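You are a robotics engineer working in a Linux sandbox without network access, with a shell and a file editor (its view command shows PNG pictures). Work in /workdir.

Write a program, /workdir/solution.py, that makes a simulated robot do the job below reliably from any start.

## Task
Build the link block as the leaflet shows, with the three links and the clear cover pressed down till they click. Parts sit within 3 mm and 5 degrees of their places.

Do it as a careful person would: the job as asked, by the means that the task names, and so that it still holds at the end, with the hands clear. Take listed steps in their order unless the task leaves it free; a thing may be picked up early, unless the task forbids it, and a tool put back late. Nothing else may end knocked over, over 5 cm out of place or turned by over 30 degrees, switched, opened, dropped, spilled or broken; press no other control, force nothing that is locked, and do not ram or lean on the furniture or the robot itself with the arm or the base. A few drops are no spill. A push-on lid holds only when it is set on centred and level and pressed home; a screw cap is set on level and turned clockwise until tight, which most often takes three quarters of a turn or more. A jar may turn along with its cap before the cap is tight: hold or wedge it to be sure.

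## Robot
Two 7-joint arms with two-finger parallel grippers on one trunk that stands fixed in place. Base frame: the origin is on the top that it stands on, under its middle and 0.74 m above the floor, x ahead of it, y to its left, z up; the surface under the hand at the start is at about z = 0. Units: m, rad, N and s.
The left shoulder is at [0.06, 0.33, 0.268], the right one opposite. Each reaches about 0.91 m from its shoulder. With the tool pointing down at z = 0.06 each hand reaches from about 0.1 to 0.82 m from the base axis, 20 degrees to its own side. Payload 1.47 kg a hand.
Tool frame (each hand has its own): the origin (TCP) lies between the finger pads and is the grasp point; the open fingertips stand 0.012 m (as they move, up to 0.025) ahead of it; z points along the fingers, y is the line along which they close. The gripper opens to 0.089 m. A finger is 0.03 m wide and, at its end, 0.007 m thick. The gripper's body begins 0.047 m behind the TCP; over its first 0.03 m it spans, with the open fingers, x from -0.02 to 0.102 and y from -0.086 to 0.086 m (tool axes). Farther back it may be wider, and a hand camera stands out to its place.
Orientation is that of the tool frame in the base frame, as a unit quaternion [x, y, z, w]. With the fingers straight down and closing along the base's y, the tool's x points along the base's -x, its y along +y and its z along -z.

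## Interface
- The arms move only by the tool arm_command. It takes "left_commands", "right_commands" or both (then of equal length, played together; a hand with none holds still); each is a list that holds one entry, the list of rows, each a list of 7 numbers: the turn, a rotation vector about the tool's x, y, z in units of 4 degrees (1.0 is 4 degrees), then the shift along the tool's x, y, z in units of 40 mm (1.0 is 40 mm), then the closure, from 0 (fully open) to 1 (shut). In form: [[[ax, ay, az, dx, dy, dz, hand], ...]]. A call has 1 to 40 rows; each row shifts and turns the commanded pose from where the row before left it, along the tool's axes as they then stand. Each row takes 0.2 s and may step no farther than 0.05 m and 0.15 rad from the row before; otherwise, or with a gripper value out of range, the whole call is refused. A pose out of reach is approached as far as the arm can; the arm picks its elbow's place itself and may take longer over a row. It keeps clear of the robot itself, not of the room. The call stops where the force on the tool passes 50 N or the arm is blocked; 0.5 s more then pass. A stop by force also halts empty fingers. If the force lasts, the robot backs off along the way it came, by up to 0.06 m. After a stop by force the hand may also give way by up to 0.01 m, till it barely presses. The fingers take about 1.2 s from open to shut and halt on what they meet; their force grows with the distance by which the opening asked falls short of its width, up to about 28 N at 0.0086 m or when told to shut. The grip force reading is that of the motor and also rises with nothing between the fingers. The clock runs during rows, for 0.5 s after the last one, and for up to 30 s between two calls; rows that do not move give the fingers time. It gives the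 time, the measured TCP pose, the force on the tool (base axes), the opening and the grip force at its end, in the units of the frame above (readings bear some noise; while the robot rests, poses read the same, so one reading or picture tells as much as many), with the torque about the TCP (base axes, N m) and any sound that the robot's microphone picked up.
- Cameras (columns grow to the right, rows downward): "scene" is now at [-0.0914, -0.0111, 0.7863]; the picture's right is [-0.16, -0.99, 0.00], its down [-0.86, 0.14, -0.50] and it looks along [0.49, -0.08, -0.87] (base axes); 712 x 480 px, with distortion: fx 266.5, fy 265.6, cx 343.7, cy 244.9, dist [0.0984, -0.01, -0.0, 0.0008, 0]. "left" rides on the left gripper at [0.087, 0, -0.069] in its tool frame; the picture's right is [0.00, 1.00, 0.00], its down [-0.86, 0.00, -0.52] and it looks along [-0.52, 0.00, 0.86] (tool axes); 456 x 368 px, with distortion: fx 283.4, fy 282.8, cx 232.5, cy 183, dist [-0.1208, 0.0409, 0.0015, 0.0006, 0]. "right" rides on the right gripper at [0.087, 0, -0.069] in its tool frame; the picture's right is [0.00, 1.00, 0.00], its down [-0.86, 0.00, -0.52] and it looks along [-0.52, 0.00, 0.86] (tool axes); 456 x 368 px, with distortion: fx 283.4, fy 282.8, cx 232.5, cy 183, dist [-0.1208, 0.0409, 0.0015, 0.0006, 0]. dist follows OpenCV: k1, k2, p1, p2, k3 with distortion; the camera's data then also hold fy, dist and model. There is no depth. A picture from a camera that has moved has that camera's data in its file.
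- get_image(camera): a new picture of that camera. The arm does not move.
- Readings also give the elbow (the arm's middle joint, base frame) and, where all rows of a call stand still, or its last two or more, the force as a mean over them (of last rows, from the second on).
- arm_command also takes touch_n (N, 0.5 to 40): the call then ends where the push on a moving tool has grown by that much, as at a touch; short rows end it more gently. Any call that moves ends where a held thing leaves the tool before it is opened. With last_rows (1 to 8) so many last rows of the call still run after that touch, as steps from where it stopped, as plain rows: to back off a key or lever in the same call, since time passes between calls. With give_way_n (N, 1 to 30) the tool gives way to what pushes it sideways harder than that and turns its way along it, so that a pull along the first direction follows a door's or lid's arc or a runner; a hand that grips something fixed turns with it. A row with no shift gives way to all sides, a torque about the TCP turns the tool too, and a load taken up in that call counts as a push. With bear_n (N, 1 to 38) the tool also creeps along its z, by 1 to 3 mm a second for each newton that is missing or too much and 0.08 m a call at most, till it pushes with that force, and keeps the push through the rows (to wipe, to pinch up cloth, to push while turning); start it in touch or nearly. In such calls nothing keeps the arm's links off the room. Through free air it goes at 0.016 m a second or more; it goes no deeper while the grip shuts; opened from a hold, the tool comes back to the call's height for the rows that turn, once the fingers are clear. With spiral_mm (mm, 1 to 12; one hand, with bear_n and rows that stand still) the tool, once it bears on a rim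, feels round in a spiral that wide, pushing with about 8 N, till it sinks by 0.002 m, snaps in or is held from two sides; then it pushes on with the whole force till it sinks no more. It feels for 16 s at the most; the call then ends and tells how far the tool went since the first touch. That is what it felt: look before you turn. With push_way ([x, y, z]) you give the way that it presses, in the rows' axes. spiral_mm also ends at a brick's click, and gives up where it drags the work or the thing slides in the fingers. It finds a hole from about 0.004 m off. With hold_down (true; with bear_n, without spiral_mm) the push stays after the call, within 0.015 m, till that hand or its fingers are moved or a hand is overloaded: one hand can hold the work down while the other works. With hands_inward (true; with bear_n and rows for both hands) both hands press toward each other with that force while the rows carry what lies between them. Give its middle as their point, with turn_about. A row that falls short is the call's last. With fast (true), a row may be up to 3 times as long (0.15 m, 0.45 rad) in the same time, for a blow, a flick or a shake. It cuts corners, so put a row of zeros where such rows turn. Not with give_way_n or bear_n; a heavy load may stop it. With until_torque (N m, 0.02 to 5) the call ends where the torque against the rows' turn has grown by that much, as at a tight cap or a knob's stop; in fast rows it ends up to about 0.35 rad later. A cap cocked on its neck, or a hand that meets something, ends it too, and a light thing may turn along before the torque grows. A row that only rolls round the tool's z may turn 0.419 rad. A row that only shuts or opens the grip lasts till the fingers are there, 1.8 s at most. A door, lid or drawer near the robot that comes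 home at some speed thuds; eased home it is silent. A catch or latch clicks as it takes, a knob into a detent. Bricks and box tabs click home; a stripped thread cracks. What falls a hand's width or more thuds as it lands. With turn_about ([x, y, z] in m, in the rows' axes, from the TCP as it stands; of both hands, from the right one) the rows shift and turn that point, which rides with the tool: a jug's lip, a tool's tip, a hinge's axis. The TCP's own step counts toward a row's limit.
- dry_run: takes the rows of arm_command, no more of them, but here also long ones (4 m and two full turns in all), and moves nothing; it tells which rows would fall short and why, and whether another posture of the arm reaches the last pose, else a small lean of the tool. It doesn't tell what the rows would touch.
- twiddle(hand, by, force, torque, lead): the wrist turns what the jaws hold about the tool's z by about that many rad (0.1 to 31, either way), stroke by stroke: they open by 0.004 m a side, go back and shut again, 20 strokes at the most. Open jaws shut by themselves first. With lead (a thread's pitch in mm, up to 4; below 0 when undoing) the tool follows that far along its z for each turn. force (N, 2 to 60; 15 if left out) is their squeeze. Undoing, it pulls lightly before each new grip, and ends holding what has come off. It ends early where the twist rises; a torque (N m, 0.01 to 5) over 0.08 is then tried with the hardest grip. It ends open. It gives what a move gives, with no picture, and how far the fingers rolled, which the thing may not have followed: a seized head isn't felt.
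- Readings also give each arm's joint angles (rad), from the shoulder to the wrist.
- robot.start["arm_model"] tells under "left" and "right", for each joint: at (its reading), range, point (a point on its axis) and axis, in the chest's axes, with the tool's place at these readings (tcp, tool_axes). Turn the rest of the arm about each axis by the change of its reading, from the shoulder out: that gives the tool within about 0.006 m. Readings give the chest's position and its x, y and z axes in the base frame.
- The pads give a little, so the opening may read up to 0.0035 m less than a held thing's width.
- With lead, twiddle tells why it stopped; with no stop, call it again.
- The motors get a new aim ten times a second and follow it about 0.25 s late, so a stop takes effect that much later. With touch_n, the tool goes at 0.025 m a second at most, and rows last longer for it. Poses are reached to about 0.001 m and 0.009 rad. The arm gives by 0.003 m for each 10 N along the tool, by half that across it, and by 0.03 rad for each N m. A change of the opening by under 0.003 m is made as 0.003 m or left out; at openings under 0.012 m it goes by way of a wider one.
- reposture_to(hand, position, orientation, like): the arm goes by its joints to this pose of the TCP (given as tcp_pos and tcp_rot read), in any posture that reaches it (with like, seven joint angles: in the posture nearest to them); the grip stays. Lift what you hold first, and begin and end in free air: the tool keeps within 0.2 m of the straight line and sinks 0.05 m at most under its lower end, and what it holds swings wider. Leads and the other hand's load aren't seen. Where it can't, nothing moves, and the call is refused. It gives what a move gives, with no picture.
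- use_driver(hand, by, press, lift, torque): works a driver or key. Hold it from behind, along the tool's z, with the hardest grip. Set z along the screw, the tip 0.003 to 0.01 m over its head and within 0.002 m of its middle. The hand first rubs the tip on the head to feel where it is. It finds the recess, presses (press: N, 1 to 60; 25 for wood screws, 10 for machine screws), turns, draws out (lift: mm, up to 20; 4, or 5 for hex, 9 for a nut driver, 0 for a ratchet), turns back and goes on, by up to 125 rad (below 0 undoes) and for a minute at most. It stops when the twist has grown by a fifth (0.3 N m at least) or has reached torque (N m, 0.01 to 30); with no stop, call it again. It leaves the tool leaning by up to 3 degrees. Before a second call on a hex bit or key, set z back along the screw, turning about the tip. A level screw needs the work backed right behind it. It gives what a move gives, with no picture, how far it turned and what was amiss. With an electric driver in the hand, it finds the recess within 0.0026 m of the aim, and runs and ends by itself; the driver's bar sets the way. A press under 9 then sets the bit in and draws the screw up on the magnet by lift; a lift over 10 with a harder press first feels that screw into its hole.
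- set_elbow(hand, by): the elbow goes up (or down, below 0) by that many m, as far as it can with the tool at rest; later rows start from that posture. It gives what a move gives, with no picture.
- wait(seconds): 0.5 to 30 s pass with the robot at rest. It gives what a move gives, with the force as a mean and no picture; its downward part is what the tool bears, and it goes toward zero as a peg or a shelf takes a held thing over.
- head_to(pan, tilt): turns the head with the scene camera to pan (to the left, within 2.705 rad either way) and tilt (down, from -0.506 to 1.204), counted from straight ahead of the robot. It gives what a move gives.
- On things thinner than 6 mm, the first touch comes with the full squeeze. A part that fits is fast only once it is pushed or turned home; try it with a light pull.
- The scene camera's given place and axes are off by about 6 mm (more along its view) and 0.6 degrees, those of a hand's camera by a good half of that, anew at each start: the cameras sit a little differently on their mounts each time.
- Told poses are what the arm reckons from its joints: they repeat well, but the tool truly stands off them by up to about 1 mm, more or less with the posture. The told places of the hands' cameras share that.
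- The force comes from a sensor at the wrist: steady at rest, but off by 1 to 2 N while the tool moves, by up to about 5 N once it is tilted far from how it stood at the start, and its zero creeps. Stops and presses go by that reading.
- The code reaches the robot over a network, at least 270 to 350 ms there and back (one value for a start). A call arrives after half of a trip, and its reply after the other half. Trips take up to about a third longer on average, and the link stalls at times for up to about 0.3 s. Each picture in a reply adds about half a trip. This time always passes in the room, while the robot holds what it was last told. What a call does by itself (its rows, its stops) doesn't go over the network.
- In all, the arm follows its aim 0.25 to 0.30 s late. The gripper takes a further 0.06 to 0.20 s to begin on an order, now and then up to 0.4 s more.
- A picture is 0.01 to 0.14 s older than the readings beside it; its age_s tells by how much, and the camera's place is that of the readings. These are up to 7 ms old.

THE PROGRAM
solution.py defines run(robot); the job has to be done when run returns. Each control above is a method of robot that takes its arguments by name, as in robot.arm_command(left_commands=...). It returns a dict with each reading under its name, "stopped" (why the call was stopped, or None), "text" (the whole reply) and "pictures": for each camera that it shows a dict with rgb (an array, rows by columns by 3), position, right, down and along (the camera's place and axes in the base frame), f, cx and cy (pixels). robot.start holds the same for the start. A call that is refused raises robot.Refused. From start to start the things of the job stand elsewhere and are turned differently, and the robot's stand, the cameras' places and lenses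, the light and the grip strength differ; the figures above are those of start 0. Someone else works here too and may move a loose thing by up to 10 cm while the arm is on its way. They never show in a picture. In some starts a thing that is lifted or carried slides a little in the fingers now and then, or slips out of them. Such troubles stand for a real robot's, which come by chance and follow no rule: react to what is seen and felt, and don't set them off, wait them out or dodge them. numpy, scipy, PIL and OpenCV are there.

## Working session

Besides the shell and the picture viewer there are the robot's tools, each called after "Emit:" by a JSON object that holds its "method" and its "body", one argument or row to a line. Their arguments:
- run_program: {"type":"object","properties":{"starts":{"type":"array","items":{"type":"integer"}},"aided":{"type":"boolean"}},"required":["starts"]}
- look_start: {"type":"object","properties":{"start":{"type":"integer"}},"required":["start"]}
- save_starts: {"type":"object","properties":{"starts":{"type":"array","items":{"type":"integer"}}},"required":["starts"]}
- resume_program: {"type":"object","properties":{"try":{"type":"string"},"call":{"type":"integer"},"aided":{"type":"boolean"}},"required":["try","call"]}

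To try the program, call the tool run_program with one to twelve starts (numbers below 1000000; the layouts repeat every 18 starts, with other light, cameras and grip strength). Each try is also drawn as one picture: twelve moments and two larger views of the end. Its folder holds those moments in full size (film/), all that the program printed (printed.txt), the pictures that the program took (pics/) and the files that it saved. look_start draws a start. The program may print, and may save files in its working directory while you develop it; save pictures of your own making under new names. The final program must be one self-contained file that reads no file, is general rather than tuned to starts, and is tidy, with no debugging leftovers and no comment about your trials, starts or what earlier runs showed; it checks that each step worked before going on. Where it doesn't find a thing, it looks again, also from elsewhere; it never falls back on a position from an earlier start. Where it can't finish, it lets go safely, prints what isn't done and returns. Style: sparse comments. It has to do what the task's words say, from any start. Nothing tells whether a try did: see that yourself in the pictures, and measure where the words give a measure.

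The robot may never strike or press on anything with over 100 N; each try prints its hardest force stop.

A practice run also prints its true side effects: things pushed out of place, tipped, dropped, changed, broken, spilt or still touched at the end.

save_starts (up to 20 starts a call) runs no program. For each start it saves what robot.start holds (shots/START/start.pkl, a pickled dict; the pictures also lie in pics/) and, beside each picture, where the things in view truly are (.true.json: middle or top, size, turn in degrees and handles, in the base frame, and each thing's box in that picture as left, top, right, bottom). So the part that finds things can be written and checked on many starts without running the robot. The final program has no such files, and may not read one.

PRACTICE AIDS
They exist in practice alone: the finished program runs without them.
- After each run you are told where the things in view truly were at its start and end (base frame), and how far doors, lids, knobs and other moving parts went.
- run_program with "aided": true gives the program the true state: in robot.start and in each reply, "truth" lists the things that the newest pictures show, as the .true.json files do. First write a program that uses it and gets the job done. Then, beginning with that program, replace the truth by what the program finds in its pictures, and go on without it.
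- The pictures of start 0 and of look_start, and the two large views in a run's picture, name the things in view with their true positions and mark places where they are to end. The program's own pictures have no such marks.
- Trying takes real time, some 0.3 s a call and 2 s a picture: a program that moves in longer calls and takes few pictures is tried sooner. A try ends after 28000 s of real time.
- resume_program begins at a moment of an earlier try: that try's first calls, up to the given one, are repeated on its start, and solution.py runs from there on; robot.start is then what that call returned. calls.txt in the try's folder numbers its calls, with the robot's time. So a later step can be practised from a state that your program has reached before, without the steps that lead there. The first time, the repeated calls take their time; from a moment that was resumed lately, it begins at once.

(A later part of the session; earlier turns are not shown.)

```bash
cd /workdir && sed -n '/^341\//,/^437\/1063 take/p;/^490\//,/^532/p' runs/029_start1026/notes.txt | sed 's/np.float64//g' | cut -c1-190; sed -n '349,356p' runs/029_start1026/log.txt | cut -c1-250; grep -n get_image runs/029_start1026/log.txt | awk -F: '$1>340 && $1<440' | tr '\n' ' ' | sed "s/get_image {'camera': //g"
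```

```text
341/832 take barrier right T4+ [ 312. -476.   41.]
344/840   part (-0.5 1.1 0.0|0.0 0.0 0.5) 1.29
347/846   grip w 4.0 (0.2 0.0 0.6|-0.1 -0.1 -0.0) [ 0.5 -0.1  0.6]
352/856   base (0.5 -0.9 0.0|0.0 0.0 -0.0) 0.69
354/862   touch 24.2 (-0.0 -0.3 24.2|0.0 -0.0 0.2) [0.2 0.1 0.8]
355/864    bears 36 [-0.5  0.8  2.6] -0.1 [-25.9   0.2]
356/867    bears 15 [0.6 0.3 4.2] -0.4 [-24.6  -0.1]
357/870    bears 13 [-0.4  0.1  2.7] -0.2 [-28.3   0.2]
358/872    bears 17 [-0.8  0.3  5. ] -0.5 [-26.7   0.3]
359/875    bears -7 [ 1.  -0.2  3.1] -0.2 [-26.2  -0.7]
360/877    bears 15 [-0.1  0.3  3.6] -0.2 [-26.5  -0.6]
361/879    bears -8 [ 1.  -0.1  3.4] -0.2 [-26.3  -1. ]
362/882    bears 16 [-0.1  1.1  2.9] -0.4 [-23.8  -0.9]
363/885    bears -5 [ 0.1 -0.3  3. ] -0.6 [-28.2  -1.5]
364/887    bears -12 [0.3 0.2 3.2] -0.6 [-26.2  -1.2]
365/890    bears -7 [-0.4 -0.2  5.5] -0.6 [-26.4   0.1]
366/892    bears 2 [-0.2  0.7  3.5] -0.4 [-25.8   0.8]
367/894    bears -2 [0.  0.3 3.5] -0.3 [-25.6   0.1]
368/897    bears 0 [0.  0.4 3.6] -0.6 [-23.1  -0.2]
369/901    bears -2 [-0.4  0.   3.2] -0.7 [-28.5   0.3]
373/906   base (-0.0 -0.0 0.0|0.0 0.0 0.0) 0.68
376/914   base (-0.1 1.8 0.0|0.0 0.0 -0.2) 0.53
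376/914   load (-1.3 -0.1 6.1|-0.0 -0.7 -0.0) 1.37 0
380/927   above (-0.8 -0.1 -0.4|-0.1 -0.0 0.1)
381/929   touch 17.5 (0.4 0.6 17.5|0.1 -0.3 0.2) [0.3 0.1 1.4]
382/931    bears 15 [-0.2  0.7  3.2] -0.3 [-26.2   0.4]
383/933    bears 28 [ 0.7 -0.3  3. ] -0.4 [-24.3  -0.5]
384/936    bears 23 [-0.4 -0.2  3.4] -0.2 [-28.1   0. ]
385/939    bears 25 [0.  0.5 3.6] -0.2 [-26.8  -0.2]
386/941    bears -0 [ 1.  -0.5  3.6] -0.5 [-26.3  -1.3]
387/944    bears 24 [-0.5  0.7  4. ] -0.2 [-25.8  -0.5]
388/946    bears 15 [ 0.7 -0.2  3.5] -0.4 [-25.9  -1.3]
389/948    bears 26 [-0.6  0.9  5.1] -0.4 [-24.3  -1.6]
390/952    bears 18 [-0.5 -0.3  3.9] -0.5 [-28.   -1.8]
391/954    bears 5 [-0.4  0.5  5.1] -0.6 [-26.4  -1.5]
392/956    bears -30 [ 1.  -0.8  3.4] -0.3 [-25.9  -2.6]
393/959    bears 2 [-0.3  0.2  3.6] -0.4 [-25.7  -2. ]
394/961    bears -24 [ 0.9 -0.6  3.6] -0.4 [-25.8  -2.6]
395/964    bears 7 [-0.2  0.5  3.6] -0.5 [-23.1  -2.8]
396/967    bears -2 [-0.1 -0.7  3.5] -0.4 [-28.6  -2.8]
401/974   base (0.0 0.0 0.0|0.0 0.0 -0.0) 0.65
404/981   base (0.4 2.1 0.0|0.0 0.0 -0.2) 0.58
404/981   load (-0.6 -0.1 -0.4|-0.0 -0.4 0.0) 1.29 0
408/994   above (0.1 -1.2 1.3|0.1 0.0 0.3)
409/995   touch 16.9 (0.3 1.3 16.9|-0.0 -0.4 -0.2) [0.  0.  1.9]
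410/997    bears 10 [-0.1  0.1  3.5] 0.0 [-27.1  -0.9]
411/1000    bears 20 [-0.4  0.6  3.2] 0.1 [-24.5  -0.7]
412/1003    bears 9 [-0.2 -0.6  3. ] 0.0 [-29.1  -1.1]
413/1006    bears 26 [-0.5  0.8  3.3] 0.0 [-26.8  -0.5]
414/1008    bears -13 [ 0.7 -0.5  3.2] -0.2 [-26.7  -2.1]
415/1010    bears 28 [-0.8  0.4  3.5] 0.1 [-26.3  -1. ]
416/1012    bears -4 [ 0.6 -0.3  3.3] -0.1 [-26.2  -1.7]
417/1015    bears 16 [-0.2  0.6  3.1] 0.3 [-24.7  -1.8]
418/1018    bears 27 [-0.5 -0.3  3.2] 0.0 [-28.7  -2.1]
419/1021    bears 13 [-0.1  0.1  3.1] -0.1 [-26.3  -2.2]
420/1023    bears -11 [ 1.  -0.6  3. ] -0.1 [-26.2  -2.6]
421/1025    bears 20 [-0.1  0.   3.5] -0.1 [-26.3  -2.6]
422/1028    bears 2 [ 0.2 -0.3  3.1] 0.1 [-26.1  -3.5]
423/1030    bears 21 [-0.2  0.4  3.5] -0.1 [-23.5  -3.3]
424/1034    bears 31 [-0.9  0.4  3.2] -0.1 [-29.1  -2.8]
426/1038 set down right [ 440.2 -199.8   94.2] [-0.0, 0.02, -1.0]
428/1044   touch 0.6
437/1063   examined barrier 3 1.45 ('(-10.5 -0.9 0.7|125.4 0.8 128.9)', [467.0, -201.0, 2.0], [1.0, 0.01, 0.03])
437/1063 take barrier right T4- [ 315. -385.   41.]
490/1220 meeting cost 2.20 grip T4+ [360. 150. 140.] [0.0, 0.71, -0.71]
496/1236   offered (0.0 -0.6 3.3|3.2 -0.3 0.5)
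499/1242   grip w 4.0 (0.6 0.2 -0.0|-0.0 0.2 -0.2) [-0.7  0.1  0.3]
505/1258   base (0.4 1.1 0.0|0.0 0.0 -0.1) 0.65
507/1264   above (-0.2 0.2 0.3|-0.1 -0.0 -0.2)
508/1266   touch 15.4 (1.2 -1.0 15.4|-0.3 0.0 -0.2) [-1.1  0.2  2.1]
509/1268    bears 39 [-0.5  0.6  4.7] 0.3 [-25.7  -0.3]
510/1270    bears 35 [0.8 0.8 3.1] 0.1 [-23.8  -0.3]
511/1274    bears 29 [-0.4 -0.2  3.1] 0.0 [-27.9  -0.4]
512/1276    bears 41 [0.6 0.7 3.2] 0.1 [-26.8  -0.3]
513/1278    bears 41 [0.6 0.5 4.2] 0.0 [-26.7  -0.7]
514/1281    bears 33 [1.  0.  2.7] 0.0 [-26.   -2.9]
515/1283    bears 9 [1.2 0.  4.3] 0.0 [-25.7  -3.3]
516/1286    bears -34 [1.  0.3 3.1] -0.5 [-23.8  -3.5]
517/1289    bears -25 [ 0.  -1.   4.5] -0.3 [-27.   -4.1]
518/1292    bears -27 [0.4 0.2 3.4] -0.4 [-26.2  -4.1]
519/1294    bears -27 [-0.4  0.2  3.7] -0.5 [-26.2  -3.8]
520/1296    bears -25 [-0.9  0.4  3.3] -0.7 [-26.   -2.1]
522/1301   press -0.6 [-7.8  6.2 14. ] 
526/1306   base (-0.0 0.1 0.0|0.0 0.0 0.0) 0.61
526/1306   seated (-0.3 0.2 -0.4|0.0 0.0 0.0) 1.0
532/1316   examined barrier 3 1.34 ('(0.4 -0.4 0.0|0.0 0.0 0.3)', [318.0, -124.0, 49.0], [0.0, 0.0, 1.0])
349 arm_command {'right_commands': '2 rows sum [0.0, 0.0, 0.0, 0.0, 0.01, -1.5] c=1.00'} t=848.9 [ 311.9 -474.2  197.3] q[-0.54, -0.61, 0.01, 2.67, 0.01, 1.08, 2.63] w=4.0 F[ 0.4  0.1 -0.4] 
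350 reposture_to {'hand': 'right', 'position': [0.42, -0.3, 0.37], 'like': [0.08, -0.42, 0.0, 2.05, 0.0, 1.45, 0.37], 'orientation': [0.99, -0.14, 0.03, -0.01]} t=852.5 [ 424.6 -299.2  373. ] q[0.11, -0.42, -0.02, 2.05, -0.01, 1.45, 0.38] w=4.0 F[ 0.
351 reposture_to {'hand': 'right', 'position': [0.32, -0.12, 0.2], 'like': [0.75, -0.45, -0.07, 2.57, -0.04, 1.02, -1.89], 'orientation': [0.27, 0.96, -0.0, 0.0]} t=856.1 [ 316.3 -124.7  195.7] q[0.76, -0.46, -0.08, 2.57, -0.04, 1.02, -1.88] w=4.0 F[
352 get_image {'camera': 'right'}  
353 arm_command {'right_commands': '1 rows sum [0.0, 0.0, 0.0, -0.02, -0.01, 0.1] c=1.00'} t=858.3 [ 316.7 -125.6  191.4] q[0.76, -0.45, -0.08, 2.58, -0.04, 1.0, -1.89] w=4.0 F[ 0.1 -0.1  0.1] 
354 arm_command {'right_commands': '14 rows sum [0.04, 0.02, 0.04, -0.01, 0.0, 1.73] c=1.00', 'touch_n': 6} t=862.3 [ 317.1 -126.   124.6] q[0.76, -0.32, -0.09, 2.69, -0.04, 0.77, -1.89] w=4.0 F[0.2 0.1 0.8] stopped in row 14 (right hand): the force 
355 arm_command {'right_commands': '5 rows sum [0.0, 0.0, 0.0, 0.0, 0.0, 0.0] c=1.00', 'bear_n': 4, 'push_way': [0.0, -0.0, 1.0]} t=864.2 [ 317.4 -126.   124.5] q[0.76, -0.32, -0.09, 2.69, -0.04, 0.77, -1.89] w=4.0 F[-0.4  0.7  2.7] 
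356 arm_command {'right_commands': '8 rows sum [0.0, 0.0, 0.0, 0.0, -0.06, -0.0] c=1.00', 'bear_n': 4, 'push_way': [0.0, -0.0, 1.0]} t=866.6 [ 316.5 -127.   124.2] q[0.75, -0.32, -0.09, 2.7, -0.04, 0.77, -1.88] w=4.0 F[0.7 0.2 4.3] 
344:344 'right'}   352:352 'right'}   373:373 'right'}   376:376 'left'}   401:401 'right'}   404:404 'left'}   433:433 'right'}   435:435 'right'}   437:437 'right'}   
```

```bash
cd /workdir; ls; wc -l dev/p*.py; cat dev/build.sh
```

```text
__pycache__
dev
dev_bak014
dev_bak015
dev_bak017
dev_bak019
dev_bak021
dev_bak025
dev_bak026
dev_bak029
pics
runs
shots
solution.py
start0
tmp
    49 dev/p0_dev.py
   135 dev/p1_geom.py
   290 dev/p2_vision.py
   307 dev/p3_find.py
   389 dev/p4_arm.py
   875 dev/p5_job.py
  2045 total
# usage: sh dev/build.sh [final]
cd /workdir/dev
if [ "$1" = final ]; then cat p1_geom.py p2_vision.py p3_find.py p4_arm.py p5_job.py | grep -v '# DEV' > ../solution.py
else cat p1_geom.py p0_dev.py p2_vision.py p3_find.py p4_arm.py p5_job.py > ../solution.py; fi
python -m py_compile ../solution.py && wc -l ../solution.py
```

```bash
cd /workdir; cat dev/p5_job.py
```

```text
# ---------------------------------------------------------------- grips

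class Grip:
    """The tool's pose in a part's frame: the fingers come along way, close along across, and reach to the point."""

    def __init__(self, point, way, across, width, lean, offset, cost, room, narrow=False):
        frame = shift(*np.array(point) * MM)
        frame[:3, :3] = np.array([np.cross(across, way), across, way]).T
        corner = 0.015 if lean < 0 else -0.015
        self.width, self.opening = width * MM, (width + room) * MM
        self.pose = (frame @ shift(corner * (1 - abs(lean) / 45) + offset * MM) @ turn("y", lean)
                     @ shift(-corner, 0, -fingertip(self.width)))
        self.tag = f"{'TSB'[int(way[2]) + 1]}{width:.0f}{'+' if sum(across) > 0 else '-'}" + (f"/{lean}" if lean else "") + (f"o{offset}" if offset else "") + (f"n{np.round(point).astype(int).tolist()}" if narrow else "") + "r" * (room == 9)  # DEV
        self.narrow = narrow
        self.from_top = way[2] < 0 and abs(lean) < 40 and not narrow
        self.cost = cost + abs(lean) / 25 + abs(offset) / 12 + 4 * (not self.from_top)


def grips(points, way, across, width, leans=(0, -15, 15, -30, 30), offsets=(0,), cost=0.0, room=16):
    """Grips with the camera on either side; those from the side also come from the opposite one."""
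    mirrors = [(1, 1, 1)] + [(-1, -1, 1)] * bool(points[0] or points[1] or not way[2])
    return [Grip(np.multiply(points, mirror), way * mirror, side * across, width, lean, offset, cost, room)
            for mirror in mirrors for side in (1, -1) for lean in leans for offset in offsets]


@functools.cache
def narrow_grips(kind):
    """Shallow grips from all sides, for a part that has fallen between other things."""
    found = []
    choices = (X, -X, Y, -Y, Z, -Z), range(0, 360, 15), range(-36, 37, 4), (8, 14)
    for across, angle, offset, depth in itertools.product(*choices):
        way = apply(spin(across * math.radians(angle)), np.roll(across, 1))
        axes = np.array([np.cross(across, way), across, way])
        points = (kind.points - kind.middle) @ axes.T / MM
        points = points[abs(points[:, 0] - offset) < 16.5]
        if kind is COVER or not len(points):
            continue
        tip = points[:, 2].min() + depth
        half = points[points[:, 2] < tip + 1.5, 1].max()
        touched = points[(abs(points[:, 0] - offset) < 13) & (points[:, 2] < tip - 2) & (points[:, 1] > half - 0.3)]
        span = np.linalg.norm(np.ptp(touched, axis=0)) if len(touched) else 0
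        if span > 5:
            lever = np.linalg.norm(touched.mean(0)[::2])
            found.append(Grip(kind.middle / MM + (offset, 0, tip) @ axes, way, across, 2 * half, 0, 0,
                              1 + lever / span + 8 / depth, 8, narrow=True))
    return found


X, Y, Z = np.eye(3)
GRIPS = {
    TERMINAL: (grips((0, 0, 34), -Z, Y, 16.4, (0, -15, 15), (0, -7, 7))
               + grips((0, 0, 37.5), -Z, X, 12, (0, -15, 15), (0, -7, 7), 0.5)
               + grips((0, 0, 28), -Z, Y, 16.4, (-30, 30, -38, 38), (0, -6, 6, -12, 12))
               + grips((0, 0, 28), -Z, X, 14.1, (-30, 30, -38, 38), (0, -6, 6, -12, 12), 0.5)
               + grips((5, 0, 9), X, Y, 14) + grips((0, 5, 9), Y, X, 14)
               + grips((0, 0, 18), Z, X, 14) + grips((0, 0, 18), Z, Y, 14)),
    LINK: (grips((0, 0, 20), -Z, X, 14) + grips((5, 0, 10), X, Y, 62)
           + grips((5, 0, 37), X, Y, 44, cost=1) + grips((0, 0, 14), Z, X, 3)),
    BARRIER: (grips((0, 0, 64), -Z, X, 4) + grips((0, 0, 64), -Z, X, 4, cost=1.5, room=9)
              + grips((1.8, 0, 30), X, Y, 68)),
    COVER: (grips((0, 0, 92), -Z, X, 27.2, (0,)) + grips((0, 0, 92), -Z, Y, 27.2, (0,))
            + grips((0, 0, 88), -Z, X, 27.2, (-45, 45, -55, 55)) + grips((0, 0, 88), -Z, Y, 27.2, (-45, 45, -55, 55))
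            + grips((82, 0, 26), Z, X, 2.5, (-45, 45, -35, 35, -55, 55), cost=2))}

# The leaflet's parts in its order, placed in the base's frame; the label is on the -y side.
STEPS = ([Thing(TERMINAL, flat(x * MM, y * MM, 0.012, 90)) for x, y in HOLES]
         + [Thing(LINK, shift(x * MM, 0, 0.048)) for x in (-52, 0, 52)]
         + [Thing(BARRIER, shift(x * MM, 0, 0.012)) for x in (-26, 26)] + [Thing(COVER, shift(0, 0, 0.0085))])
RIM = {TERMINAL: 0.016, LINK: 0.014, BARRIER: 0.016, COVER: 0.0195}
CLICKING = LINK, COVER
STATIONS = ((0.26, 0.05, 0.33, 0, -12), (0.28, 0.3, 0.33, 0, -12), (0.3, 0.42, 0.3, -90, -10),
            (0.32, 0.05, 0.33, 180, -10), (0.32, 0.3, 0.33, 180, -10))
STANDOFF = 0.06


def on_table(point):
    return 0.1 < point[0] < 0.55 and abs(point[1]) < 0.55


def cheapest(options, extra):
    """The (cost, item) that costs least once the slowly computed extra is added."""
    best = math.inf, None
    for cost, item in sorted(options, key=lambda option: option[0]):
        if cost >= best[0]:
            break
        best = min(best, (cost + extra(*item), item), key=lambda option: option[0])
    return best


def tightness(arm, poses, width, blocks):
    """A cost for how narrowly the hand passes along the poses; infinite if it does not."""
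    if poses[0][2, 2] > -0.4:
        return math.inf
    spheres = carried([poses[0], *polyline(poses, step=0.015)], hand_spheres(width))
    rooms = clearance(spheres, blocks)
    if rooms[0] < 0.0085 or rooms.min() < 0.0005 or arm.trunk_room(spheres).min() < 0:
        return math.inf
    return max(0.0, 1.5 - clearance(spheres, blocks, -1.0).min() / 0.005)


def path_cost(arm, poses, width, blocks):
    cost = tightness(arm, poses, width, blocks)
    return cost if cost == math.inf else cost + arm.effort(poses, blocks, width)


@functools.cache
def partners(kind, grip):
    """The grips from the top with which the other hand can take over a part so held."""
    if kind is COVER or grip.narrow:
        return []
    hand = np.vstack([carried([grip.pose], hand_spheres(grip.width + extra))[0] for extra in (0, 0.012)])

    def room(other):
        return sphere_gap(carried([other.pose, backed(other.pose, 0.03)], hand_spheres(other.opening)), hand).min()

    return [other for other in GRIPS[kind] if other.from_top and other.cost < 1 and room(other) > 0.004]


def meetings(giver, relative, place):
    """Poses of the giver's tool at the place, with costs, such that the other tool comes from its own side."""
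    along = unit(Z - relative[:3, 2])
    up = -(Z + relative[:3, 2])
    up = unit(up if np.linalg.norm(up) > 0.1 else np.cross(Y, along))
    frame = np.eye(4)
    frame[:3, :3] = np.array([along, np.cross(up, along), up]).T
    return [(abs(yaw) / 60 + abs(roll) / 90, flat(*place, yaw - 90 * giver.side) @ turn("x", roll) @ inverse(frame))
            for yaw in (0, -30, 30, -60, 60) for roll in (0, -30, 30, -60, 60, -90, 90)]


def pinched(grip, part, tool, kind):
    """The part's pose in the tool's frame once the pads have centred it and laid it flat between them."""
    error = inverse(grip.pose) @ inverse(part) @ tool
    twist = rotvec(error) * (1 if kind is COVER else Y)
    return inverse(grip.pose @ shift(*error[:3, 3] * (1, 0, 1)) @ spin(twist))


# ---------------------------------------------------------------- the job

class Job:
    def __init__(self, robot):
        self.arms = left, right = Arm(robot, "left"), Arm(robot, "right")
        left.other, right.other = right, left
        self.pillars = [Thing(PILLAR, shift(*arm.foot)) for arm in self.arms]
        self.furniture, self.loose, self.fitted, self.mirages = [], [], [], []
        self.base = None
        self.calibrated, self.stale, self.disturbed = False, True, False
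        self.surveys = 0
        self.tries = collections.Counter()

    @property
    def todo(self):
        return [step for step in STEPS if step not in self.fitted]

    def things(self, but=None):
        fitted = [Thing(step.kind, self.base.pose @ step.pose) for step in self.fitted]
        things = [*self.pillars, *self.furniture, self.base, *fitted, *self.loose]
        return [thing for thing in things if thing and thing is not but]

    def blocks(self, but=None):
        if not self.base:
            return np.array([box((450, 800), (-450, 300), (0, 270)).planes, box((0, 800), 800, (0, 130)).planes])
        return np.array([block for thing in self.things(but) if thing.kind is not PILLAR for block in thing.blocks])

    def holder(self):
        return next((arm for arm in self.arms if arm.held), None)

    # Getting about

    def visit(self, arm, poses):
        """Goes to the first of the poses that can be reached; tells whether there was one."""
        blocks = np.array([*self.blocks(), *(thing.block for thing in arm.other.load())])
        for pose in poses:
            try:
                arm.travel(pose, blocks)
                return True
            except NoWay:
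                pass
        return False

    def park(self, arm):
        if np.linalg.norm(arm.pose[:3, 3] - arm.parking) > 0.03:
            yaws = heading(-arm.pose[:3, 0]), 0, arm.side * 90, 180
            self.visit(arm, [pointing_down(arm.parking, yaw) for yaw in yaws])

    def withdraw(self, arm):
        """Takes the hand straight up, or else straight back, until it and its load are clear of everything."""
        blocks = self.blocks()
        for way, distance in itertools.product((raised, backed), (0, 0.025, 0.05, 0.08, 0.12)):
            poses = line(arm.aim, way(arm.aim, distance))
            trace = arm.trace(arm.joints, poses)
            if trace is not None and arm.passable(trace[-1], blocks):
                if distance:
                    arm.follow(poses)
                return

    def look_around(self, arm, point, height, first_yaw=0.0):
        """Up to three pictures from over the point, with the camera on different sides."""
        self.park(arm.other)
        views = []
        way = 90 if math.cos(math.radians(first_yaw + 90)) > 0 else -90
        outward = shift(*0.06 * unit(point[:2] - arm.foot))
        for index in range(4):
            pose = pointing_down((*point[:2], height), first_yaw + way * index) @ shift(-0.01 if index % 2 else 0.02)
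            poses = pose, raised(pose, 0.05), outward @ pose, shift(-0.05, 0, 0.03) @ pose
            if len(views) < 3 and self.visit(arm, poses):
                views.append(arm.look())
        return views

    # Seeing

    def survey(self):
        """Looks over the whole table with both hands and finds everything that is not yet fitted."""
        views = []
        dx, dy, dyaw = ((0, 0, 0), (-0.02, 0.06, 35), (0.01, -0.06, -35))[self.surveys % 3]
        self.surveys += 1
        for arm in self.arms:
            self.park(arm.other)
            for x, y, z, yaw, lean in STATIONS:
                y += dy + 0.1 * (arm.side < 0 and y > 0.1)
                if self.visit(arm, [pointing_down((x + dx, arm.side * y, z), arm.side * (yaw + dyaw), lean)]):
                    views.append(arm.look())
        if len(views) < 3:
            raise Trouble("the hands cannot get to look at the table")
        self.find_base(views)
        settled = [part.middle for part in self.loose if not part.doubtful]
        self.loose = []
        wanted, hunches = self.todo[0].kind, []
        seats = [self.base.pose @ step.pose for step in self.todo if step.kind is wanted]
        for kind in RESTS:
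            if self.missing(kind) > 0:
                known = [thing for thing in self.things() if thing.kind is not COVER]
                clear, faint = find(kind, views, known, self.missing(kind), seats if kind is wanted else ())
                self.loose += sorted(clear, key=self.letdowns)[:self.missing(kind)]
                if kind is wanted and self.missing(kind) > 0:
                    area = self.base.middle[:2] - 0.1, self.base.middle[:2] + 0.1
                    faint[1:1] = [Thing(kind, pose) for _, pose in tumbled(kind, views, self.things(), 1, area)]
                    hunches = sorted(faint, key=self.letdowns)[:3]
        for part in self.loose:
            moved = not any(np.linalg.norm(part.middle - middle) < 0.006 for middle in settled)
            part.doubtful = part.kind is COVER or part.pose[2, 2] < 0.98 or self.surveys > 1 and moved
        note('survey', [(t.kind.name[0] + '?' * bool(t.doubtful), round(t.score, 2), (t.middle * 1000).round().tolist(), round(angle_between(t.pose[:3, 2], UP))) for t in self.loose])  # DEV
        while self.missing(wanted) > 0 and hunches:
            self.loose.append(hunches.pop(0))
            self.examine(self.nearest(self.loose[-1]), self.loose[-1])
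        self.stale, self.disturbed = False, bool(self.fitted)

    def missing(self, kind):
        """How many parts of the kind are neither fitted, nor held, nor known to lie about."""
        known = self.loose + [arm.held for arm in self.arms if arm.held]
        return sum(step.kind is kind for step in self.todo) - sum(part.kind is kind for part in known)

    def letdowns(self, part):
        return sum(np.linalg.norm(part.middle - middle) < 0.03 for middle in self.mirages)

    def nearest(self, part):
        return min(self.arms, key=lambda arm: np.linalg.norm(part.middle[:2] - arm.foot))

    def examine(self, arm, part):
        """Finds from close by how the part lies; forgets it if it is not there."""
        height = part.middle[2] + 0.14
        views = part.views[arm] = self.look_around(arm, part.middle, height)
        if len(views) < 3:
            views = views + self.look_around(arm.other, part.middle, height)
        DUMP(part, views, self)  # DEV
        score, pose = identify(part, views, self.things(part)) if len(views) > 1 else (SURE[part.kind], part.pose)
        note('  examined', part.kind.name, len(views), round(score, 2), pose is not None and (delta(part.pose, pose), (apply(pose, part.kind.middle) * 1000).round().tolist(), pose[2, :3].round(2).tolist()))  # DEV
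        if score < SURE[part.kind]:
            self.loose.remove(part)
            self.mirages.append(part.middle)
            self.stale = True
        else:
            part.pose = pose

    def find_base(self, views):
        leaflet = find_large(LEAFLET, views, self.pillars, 1)
        boards = find_large(BOARD, views, self.pillars + leaflet, 2)
        starts = [pose for _, pose in guesses(BASE, views, self.pillars + leaflet, 4)]
        if not leaflet or not starts:
            raise Trouble("the leaflet or the base is not to be seen")
        self.furniture = leaflet + boards
        if not self.calibrated:
            self.base = Thing(BASE, starts[0])
            self.calibrate(views)
        last = self.base.pose
        starts = [pose if pose[:3, 0] @ last[:3, 0] > 0 else pose @ turn("z", 180) for pose in starts]
        self.base.pose = self.fit_base([last, *starts], views, self.pillars + leaflet)
        refine(boards, views, (5, 5, 0, 0, 0, 2), (6, 3, 2, 1.5), self.things())

    def fit_base(self, starts, views, others):
        score, pose = best_fit(assembly(self.fitted), starts, views, (4, 4, 0, 0, 0, 2), others,
< truncated lines 293-572 >
...ost, choice = cheapest(options, effort)
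            if not choice:
                break
            options = [option for option in options if option[1] is not choice]
            grip, meeting = choice
            note('meeting', 'cost %.2f' % cost, 'grip', grip.tag, meeting[:3, 3] * 1000, meeting[:3, 2].round(2).tolist())  # DEV
            try:
                giver.travel(meeting, blocks, [backed(meeting, STANDOFF)])
                giver.check_hold()
                (part,) = giver.load()
                tool = part.pose @ grip.pose
                taker.set_width(grip.opening)
                taker.travel(backed(tool, STANDOFF), blocks, [tool])
            except NoWay:
                self.park(taker)
                continue
            slid = [shift(*way * slide) @ part.pose for way in (-UP, giver.pose[:3, 2]) for slide in (0.004, 0.008)]
            pose = best_fit(kind, [part.pose, *slid], [taker.look(), giver.look()], (1.5, 1.5, 1.5, 1, 1, 1), ())[1]
            note('  offered', delta(part.pose, pose, tool))  # DEV
            self.close_on(taker, Thing(kind, pose), grip)
            self.let_go(giver, 0.012)
            giver.move(backed(giver.aim, STANDOFF))
            return True
        return False

    def resting_way(self, arm, held, grip):
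        """The cost of setting the part on a free spot, upright if it can be, and the tool's pose there."""
        kind, blocks = held.kind, self.blocks()
        spots = [(*board.pose[:2, 3], 0.018) for board in self.furniture if board.kind is BOARD and kind is COVER]
        spots += [(x, y, 0.0) for x in np.arange(0.22, 0.46, 0.055) for y in np.arange(-0.35, 0.41, 0.05)]
        tilts = [turn("x", 0), turn("x", 90), turn("x", -90)] if kind is COVER else [
            turn("x", 0), turn("y", 90), turn("y", -90), turn("x", 90), turn("x", -90), turn("x", 180)]
        for rank, tilt in enumerate(tilts):
            rest = resting(kind, tilt)
            if (rest @ inverse(held.pose))[2, 2] > (-0.45 if arm.held else -0.55):
                continue
            options = []
            for spot, yaw in itertools.product(spots, range(0, 360, 45)):
                pose = flat(*spot, yaw) @ rest
                room = clearance(carried([raised(pose, 0.016)], kind.filling), blocks, -1.0)[0]
                if room > 0.0135:
                    tool = pose @ inverse(held.pose)
                    cost = (3 * abs(spot[1] - 0.6 * arm.foot[1]) + 3 * abs(spot[0] - 0.32)
                            + (not spot[2] if kind is COVER else 30 * max(0.0, 0.05 - room)))
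                    options.append((cost, ([raised(tool, 0.04), tool, backed(tool, STANDOFF)],)))
            cost, choice = cheapest(options, lambda path: path_cost(arm, path, grip.opening, blocks))
            if choice:
                return cost + 3 * bool(rank), choice[0][1]
        return math.inf, None

    def check_swing(self, arm):
        """Measures how far the cover has swung about its knob between the fingers."""
        knob = apply(arm.held.pose, KNOB.middle)
        starts = [turned(arm.pose, knob, turn("y", angle)) @ arm.held.pose for angle in range(-48, 49, 4)]
        score, pose = best_fit(COVER, starts, [arm.look()], (1, 1, 1, 1.5, 1.5, 1.5), (), support)
        note('  swing', delta(arm.pose @ arm.held.pose, pose, arm.pose), round(score, 2))  # DEV
        if score > 0.4:
            arm.held.pose = inverse(arm.pose) @ pose

    def set_down(self, arm):
        self.park(arm.other)
        swings = arm.held.kind is COVER and arm.grip.width > 0.02
        for _ in range(1 + swings):
            if swings:
                self.check_swing(arm)
            tool = self.resting_way(arm, arm.held, arm.grip)[1]
            if tool is None:
                raise Trouble(f"there is no free spot for the {arm.held.kind.name}")
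            note('set down', arm.name, tool[:3, 3] * 1000, tool[:3, 2].round(2).tolist())  # DEV
            arm.travel(raised(tool, 0.04), self.blocks(), [tool, backed(tool, STANDOFF)])
            arm.check_hold()
        self.tries[arm, arm.grip] += 0.5
        arm.feel(5, raised(tool, -0.006))
        arm.check_hold()
        note('  touch %.1f' % (1000 * (arm.pose[2, 3] - tool[2, 3])))  # DEV
        if arm.held.kind is COVER and arm.pose[2, 3] > tool[2, 3] + 0.004:
            arm.press(6)
            note('  press %.1f' % (1000 * (arm.pose[2, 3] - tool[2, 3])))  # DEV
        self.loose.append(Thing(arm.held.kind, tool @ arm.held.pose))
        self.let_go(arm, 0.016)
        arm.feel(3, tool)
        arm.move(backed(arm.aim, STANDOFF))

    def clicked(self):
        return any("snap" in arm.heard for arm in self.arms)

    def feel_for_slot(self, arm, idle_force, idle_torque):
        """Slides the barrier on the rim under a light push, from side to side and away from the end that bears;
        tells whether it sank."""
        across, along = self.base.pose[:3, 0], self.base.pose[:3, 1]
        top = arm.pose[2, 3]
        arm.press(4, 5)
        for sideways in (2.4, -4.8, 2.4, 0, 0, 0) * 2 + (3, -6, 3):
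            if arm.pose[2, 3] < top - 0.003:
                break
            force, lever = arm.force - idle_force, arm.pose[:3, :3] @ arm.held.pose[:3, 3]
            bearing = (arm.torque - idle_torque - np.cross(lever, force)) @ across
            note('   bears %.0f' % (1000 * bearing / max(2, force[2])), force, '%.1f' % (1000 * (arm.pose[2, 3] - top)), (arm.pose[:3, 3] - self.base.pose[:3, 3]) @ self.base.pose[:3, :2] * 1000)  # DEV
            step = sideways * across if sideways else -math.copysign(1.3, bearing) * along
            arm.press(4, 4, line(arm.aim, shift(*step * MM) @ arm.aim, 0.6 * MM))
        return arm.pose[2, 3] < top - 0.003

    def feel_for_click(self, arm, above, push):
        """Presses the link down at other places along its forks, first the way that it pushes back."""
        along = self.base.pose[:3, 1] * math.copysign(MM, arm.force @ self.base.pose[:3, 1])
        for offset in (3.2, -3.2, 6.4, -6.4, 0):
            if not self.clicked():
                arm.move(raised(arm.pose, 0.004))
                arm.feel(10, shift(*offset * along) @ above)
                arm.press(push, 8)
                arm.check_hold()
                note('  again', offset, delta(above, arm.pose, self.base.pose), arm.force, arm.heard)  # DEV

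    def insert(self, arm, seat):
        """Brings the held part to its seat, presses it home and lets go; tells whether it went in."""
        kind = arm.held.kind
        rim, hover, push = RIM[kind], self.hover(seat), 22 if kind in CLICKING else 14

        def height():
            return (arm.pose @ arm.held.pose)[2, 3] - seat[2, 3]

        def tool(over):
            return raised(self.base.pose @ seat @ inverse(arm.held.pose), over)

        def on_rim():
            return height() > rim - 0.005 and not self.clicked()

        arm.misses += 1
        self.park(arm.other)
        arm.travel(tool(hover), self.blocks(), [tool(0)])
        if DROP(kind, seat): arm.move(raised(shift(*DROP.rng.normal(0, DROP.sigma, 2)) @ arm.aim, 0.01) @ spin(DROP.rng.normal(0, 0.15, 3))); arm.set_width(0.05); arm.width = 0; note('DROPPED')  # DEV
        if kind is LINK and CFG.get('link_err'): arm.held.pose = arm.held.pose @ shift(y=CFG['link_err'].pop(0) * MM)  # DEV
        arm.check_hold()
        self.check_base(arm.look())
        if kind in (LINK, BARRIER) and arm.misses > 1:
            self.check_load(arm)
            self.park(arm.other)
        arm.move(tool(hover - 0.004))
        idle = arm.force, arm.torque
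        if not arm.feel(6, tool(rim + 0.006)):
            note('  above', delta(tool(rim + 0.006), arm.pose))  # DEV
            arm.feel(10, tool(rim + 0.003), tool(-0.004))
        arm.check_hold()
        note('  touch %.1f' % (1000 * height()), delta(tool(0), arm.pose), arm.force)  # DEV
        blocked = height() > rim + 0.012 or kind is BARRIER and on_rim() and not self.feel_for_slot(arm, *idle)
        if not blocked and (kind in CLICKING or height() > 0.002):
            arm.press(push)
            note('  press %.1f' % (1000 * height()), arm.force, arm.heard)  # DEV
            if on_rim() and kind is not BARRIER:
                arm.press(10, 1, spiral_mm=4)
                note('  spiral %.1f' % (1000 * height()), delta(tool(0), arm.pose))  # DEV
                arm.press(push)
                note('  press %.1f' % (1000 * height()), arm.force, arm.heard)  # DEV
        if on_rim():
            arm.move(raised(arm.pose, hover - height()))
            return False
        if kind is LINK:
            self.feel_for_click(arm, tool(height() + 0.004), push)
        self.let_go(arm, 0.016 if kind is COVER else 0.008)
        above = raised(arm.pose, 0.05)
        arm.move(above, above @ shift(y=math.copysign(0.025, arm.side * above[1, 1])))
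        return True

    def press_home(self, arm, kind, seat):
        """Presses on the part's top with the fingertips until it clicks."""
        self.check_base(arm.look())
        part = Thing(kind, self.base.pose @ seat)
        tools = [part.pose @ grip.pose for grip in grips((0, 0, kind.high[2] / MM), -Z, X, 0, (0,))]
        tool = min(tools, key=lambda pose: gap(arm.pose, pose)[1])
        arm.set_width(0.0)
        arm.travel(raised(tool, 0.02), np.array([*self.blocks(), part.block]), [tool])
        if arm.feel(8, raised(tool, -0.006)):
            note('  fingertips', delta(tool, arm.pose))  # DEV
            for newtons in (26, 36):
                if not self.clicked():
                    arm.press(newtons, 8)
                    note('  press', delta(tool, arm.pose), arm.force, arm.heard)  # DEV
        arm.move(raised(arm.pose, 0.05))
        if not self.clicked():
            raise Trouble(f"the {kind.name} did not click")

    def get_at(self, parts, seat):
        """Takes the next step toward holding one of the parts; tells whether there was one."""
        choice = self.choose(parts, seat)[1]
        for part in [] if choice else parts:
            if not part.views:
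                self.examine(self.nearest(part), part)
                return True
            choice = self.choose([part], seat, narrow_grips)[1]
            if choice:
                break
            way = self.drag_way(part, seat)
            if way:
                self.drag(*way)
                return True
        if choice:
            self.take(*choice)
        return bool(choice)

    def fetch(self, step):
        """Goes for what lies on the base, else for a part for the step, else for what lies in the way to one."""
        wanted = [part for part in self.loose if part.kind is step.kind]
        for parts in (self.strays(), wanted, *([other] for other in self.neighbours(wanted))):
            if self.get_at(parts, step.pose if all(part.kind is step.kind for part in parts) else None):
                return
        raise Trouble(f"no {step.kind.name} is seen that can be taken")

    def advance(self, step):
        """Does the next thing toward filling the step's seat; tells whether it is filled."""
        arm, kind, seat = self.holder(), step.kind, step.pose
        if not arm:
            filled = self.adopt(step)
            if not filled and not self.stale:
                self.fetch(step)
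            return filled
        wanted = arm.held.kind is kind and arm.misses < 3
        place = self.seat_way(arm, arm.grip, seat)[1] if wanted else None
        if place is None:
            if not (wanted and self.hand_over(arm, seat)):
                self.set_down(arm)
            return False
        if not self.insert(arm, place):
            return False
        if kind not in CLICKING:
            view = arm.look()
            self.check_base(view)
            return self.check_seated(step, [view])
        if not self.clicked():
            self.press_home(arm, kind, seat)
        return True

    def recover(self):
        for arm in self.arms:
            arm.aim = arm.pose
            with contextlib.suppress(Trouble):
                if arm.held:
                    arm.set_width(0.0)
                    arm.check_hold()
            with contextlib.suppress(Trouble):
                self.withdraw(arm)
        for arm in self.arms:
            with contextlib.suppress(Trouble):
                self.park(arm)
                posture = np.append(arm.parked[:6], arm.joints[6])
                if (not arm.held and abs(posture - arm.joints).max() > 0.1
                        and arm.swing_ok(arm.joints, posture, self.blocks())):
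                    arm.repose(posture)

    def tick_off(self, step):
        """Counts the step as done; parts that only stand in their seats are inspected before others cover them."""
        self.fitted.append(step)
        self.disturbed |= step.kind not in CLICKING and self.todo[0].kind in CLICKING
        for arm in self.arms:
            arm.heard = ""

    def build(self):
        """Fills the seats in their order, whatever state things are in."""
        rounds, troubles = collections.Counter(), collections.Counter()
        while self.todo and rounds[self.todo[0]] < 100 and troubles[self.todo[0]] < 14:
            step = self.todo[0]
            rounds[step] += 1
            try:
                if self.stale:
                    self.survey()
                elif self.disturbed and (self.holder() or not self.strays()):
                    self.inspect()
                elif self.advance(step):
                    self.tick_off(step)
            except Exception as trouble:
                print(f"{step.kind.name}: {trouble}")
                note('TROUBLE', trouble, '' if isinstance(trouble, Trouble) else __import__('traceback').format_exc())  # DEV
                self.recover()
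                troubles[step] += 1
                self.stale |= troubles[step] % 3 == 0 or not isinstance(trouble, NoWay)
                if step.kind in CLICKING and self.clicked() and not self.holder():
                    self.tick_off(step)

    def put_away(self, arm):
        """Leaves what the hand still holds on a free spot, or else on whatever is under it."""
        with contextlib.suppress(Trouble):
            self.set_down(arm)
        if arm.held:
            arm.feel(5, raised(arm.pose, -arm.pose[2, 3]))
            self.let_go(arm, 0.016)
            arm.move(backed(arm.aim, STANDOFF))

    def run(self):
        for arm in self.arms:
            with contextlib.suppress(Trouble):
                arm.move(raised(arm.aim, max(0.01, 0.33 - arm.aim[2, 3])))
        self.fitted = STEPS[:CFG.get('fitted', 0)]  # DEV
        self.build()
        for arm in self.arms:
            with contextlib.suppress(Trouble):
                if arm.held:
                    self.put_away(arm)
                self.park(arm)
        missing = [step.kind.name for step in self.todo]
        print("Not fitted: " + ", ".join(missing) if missing else "The link block is built.")


def run(robot):
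    robot = Logged(robot)  # DEV
    Job(robot).run()
```

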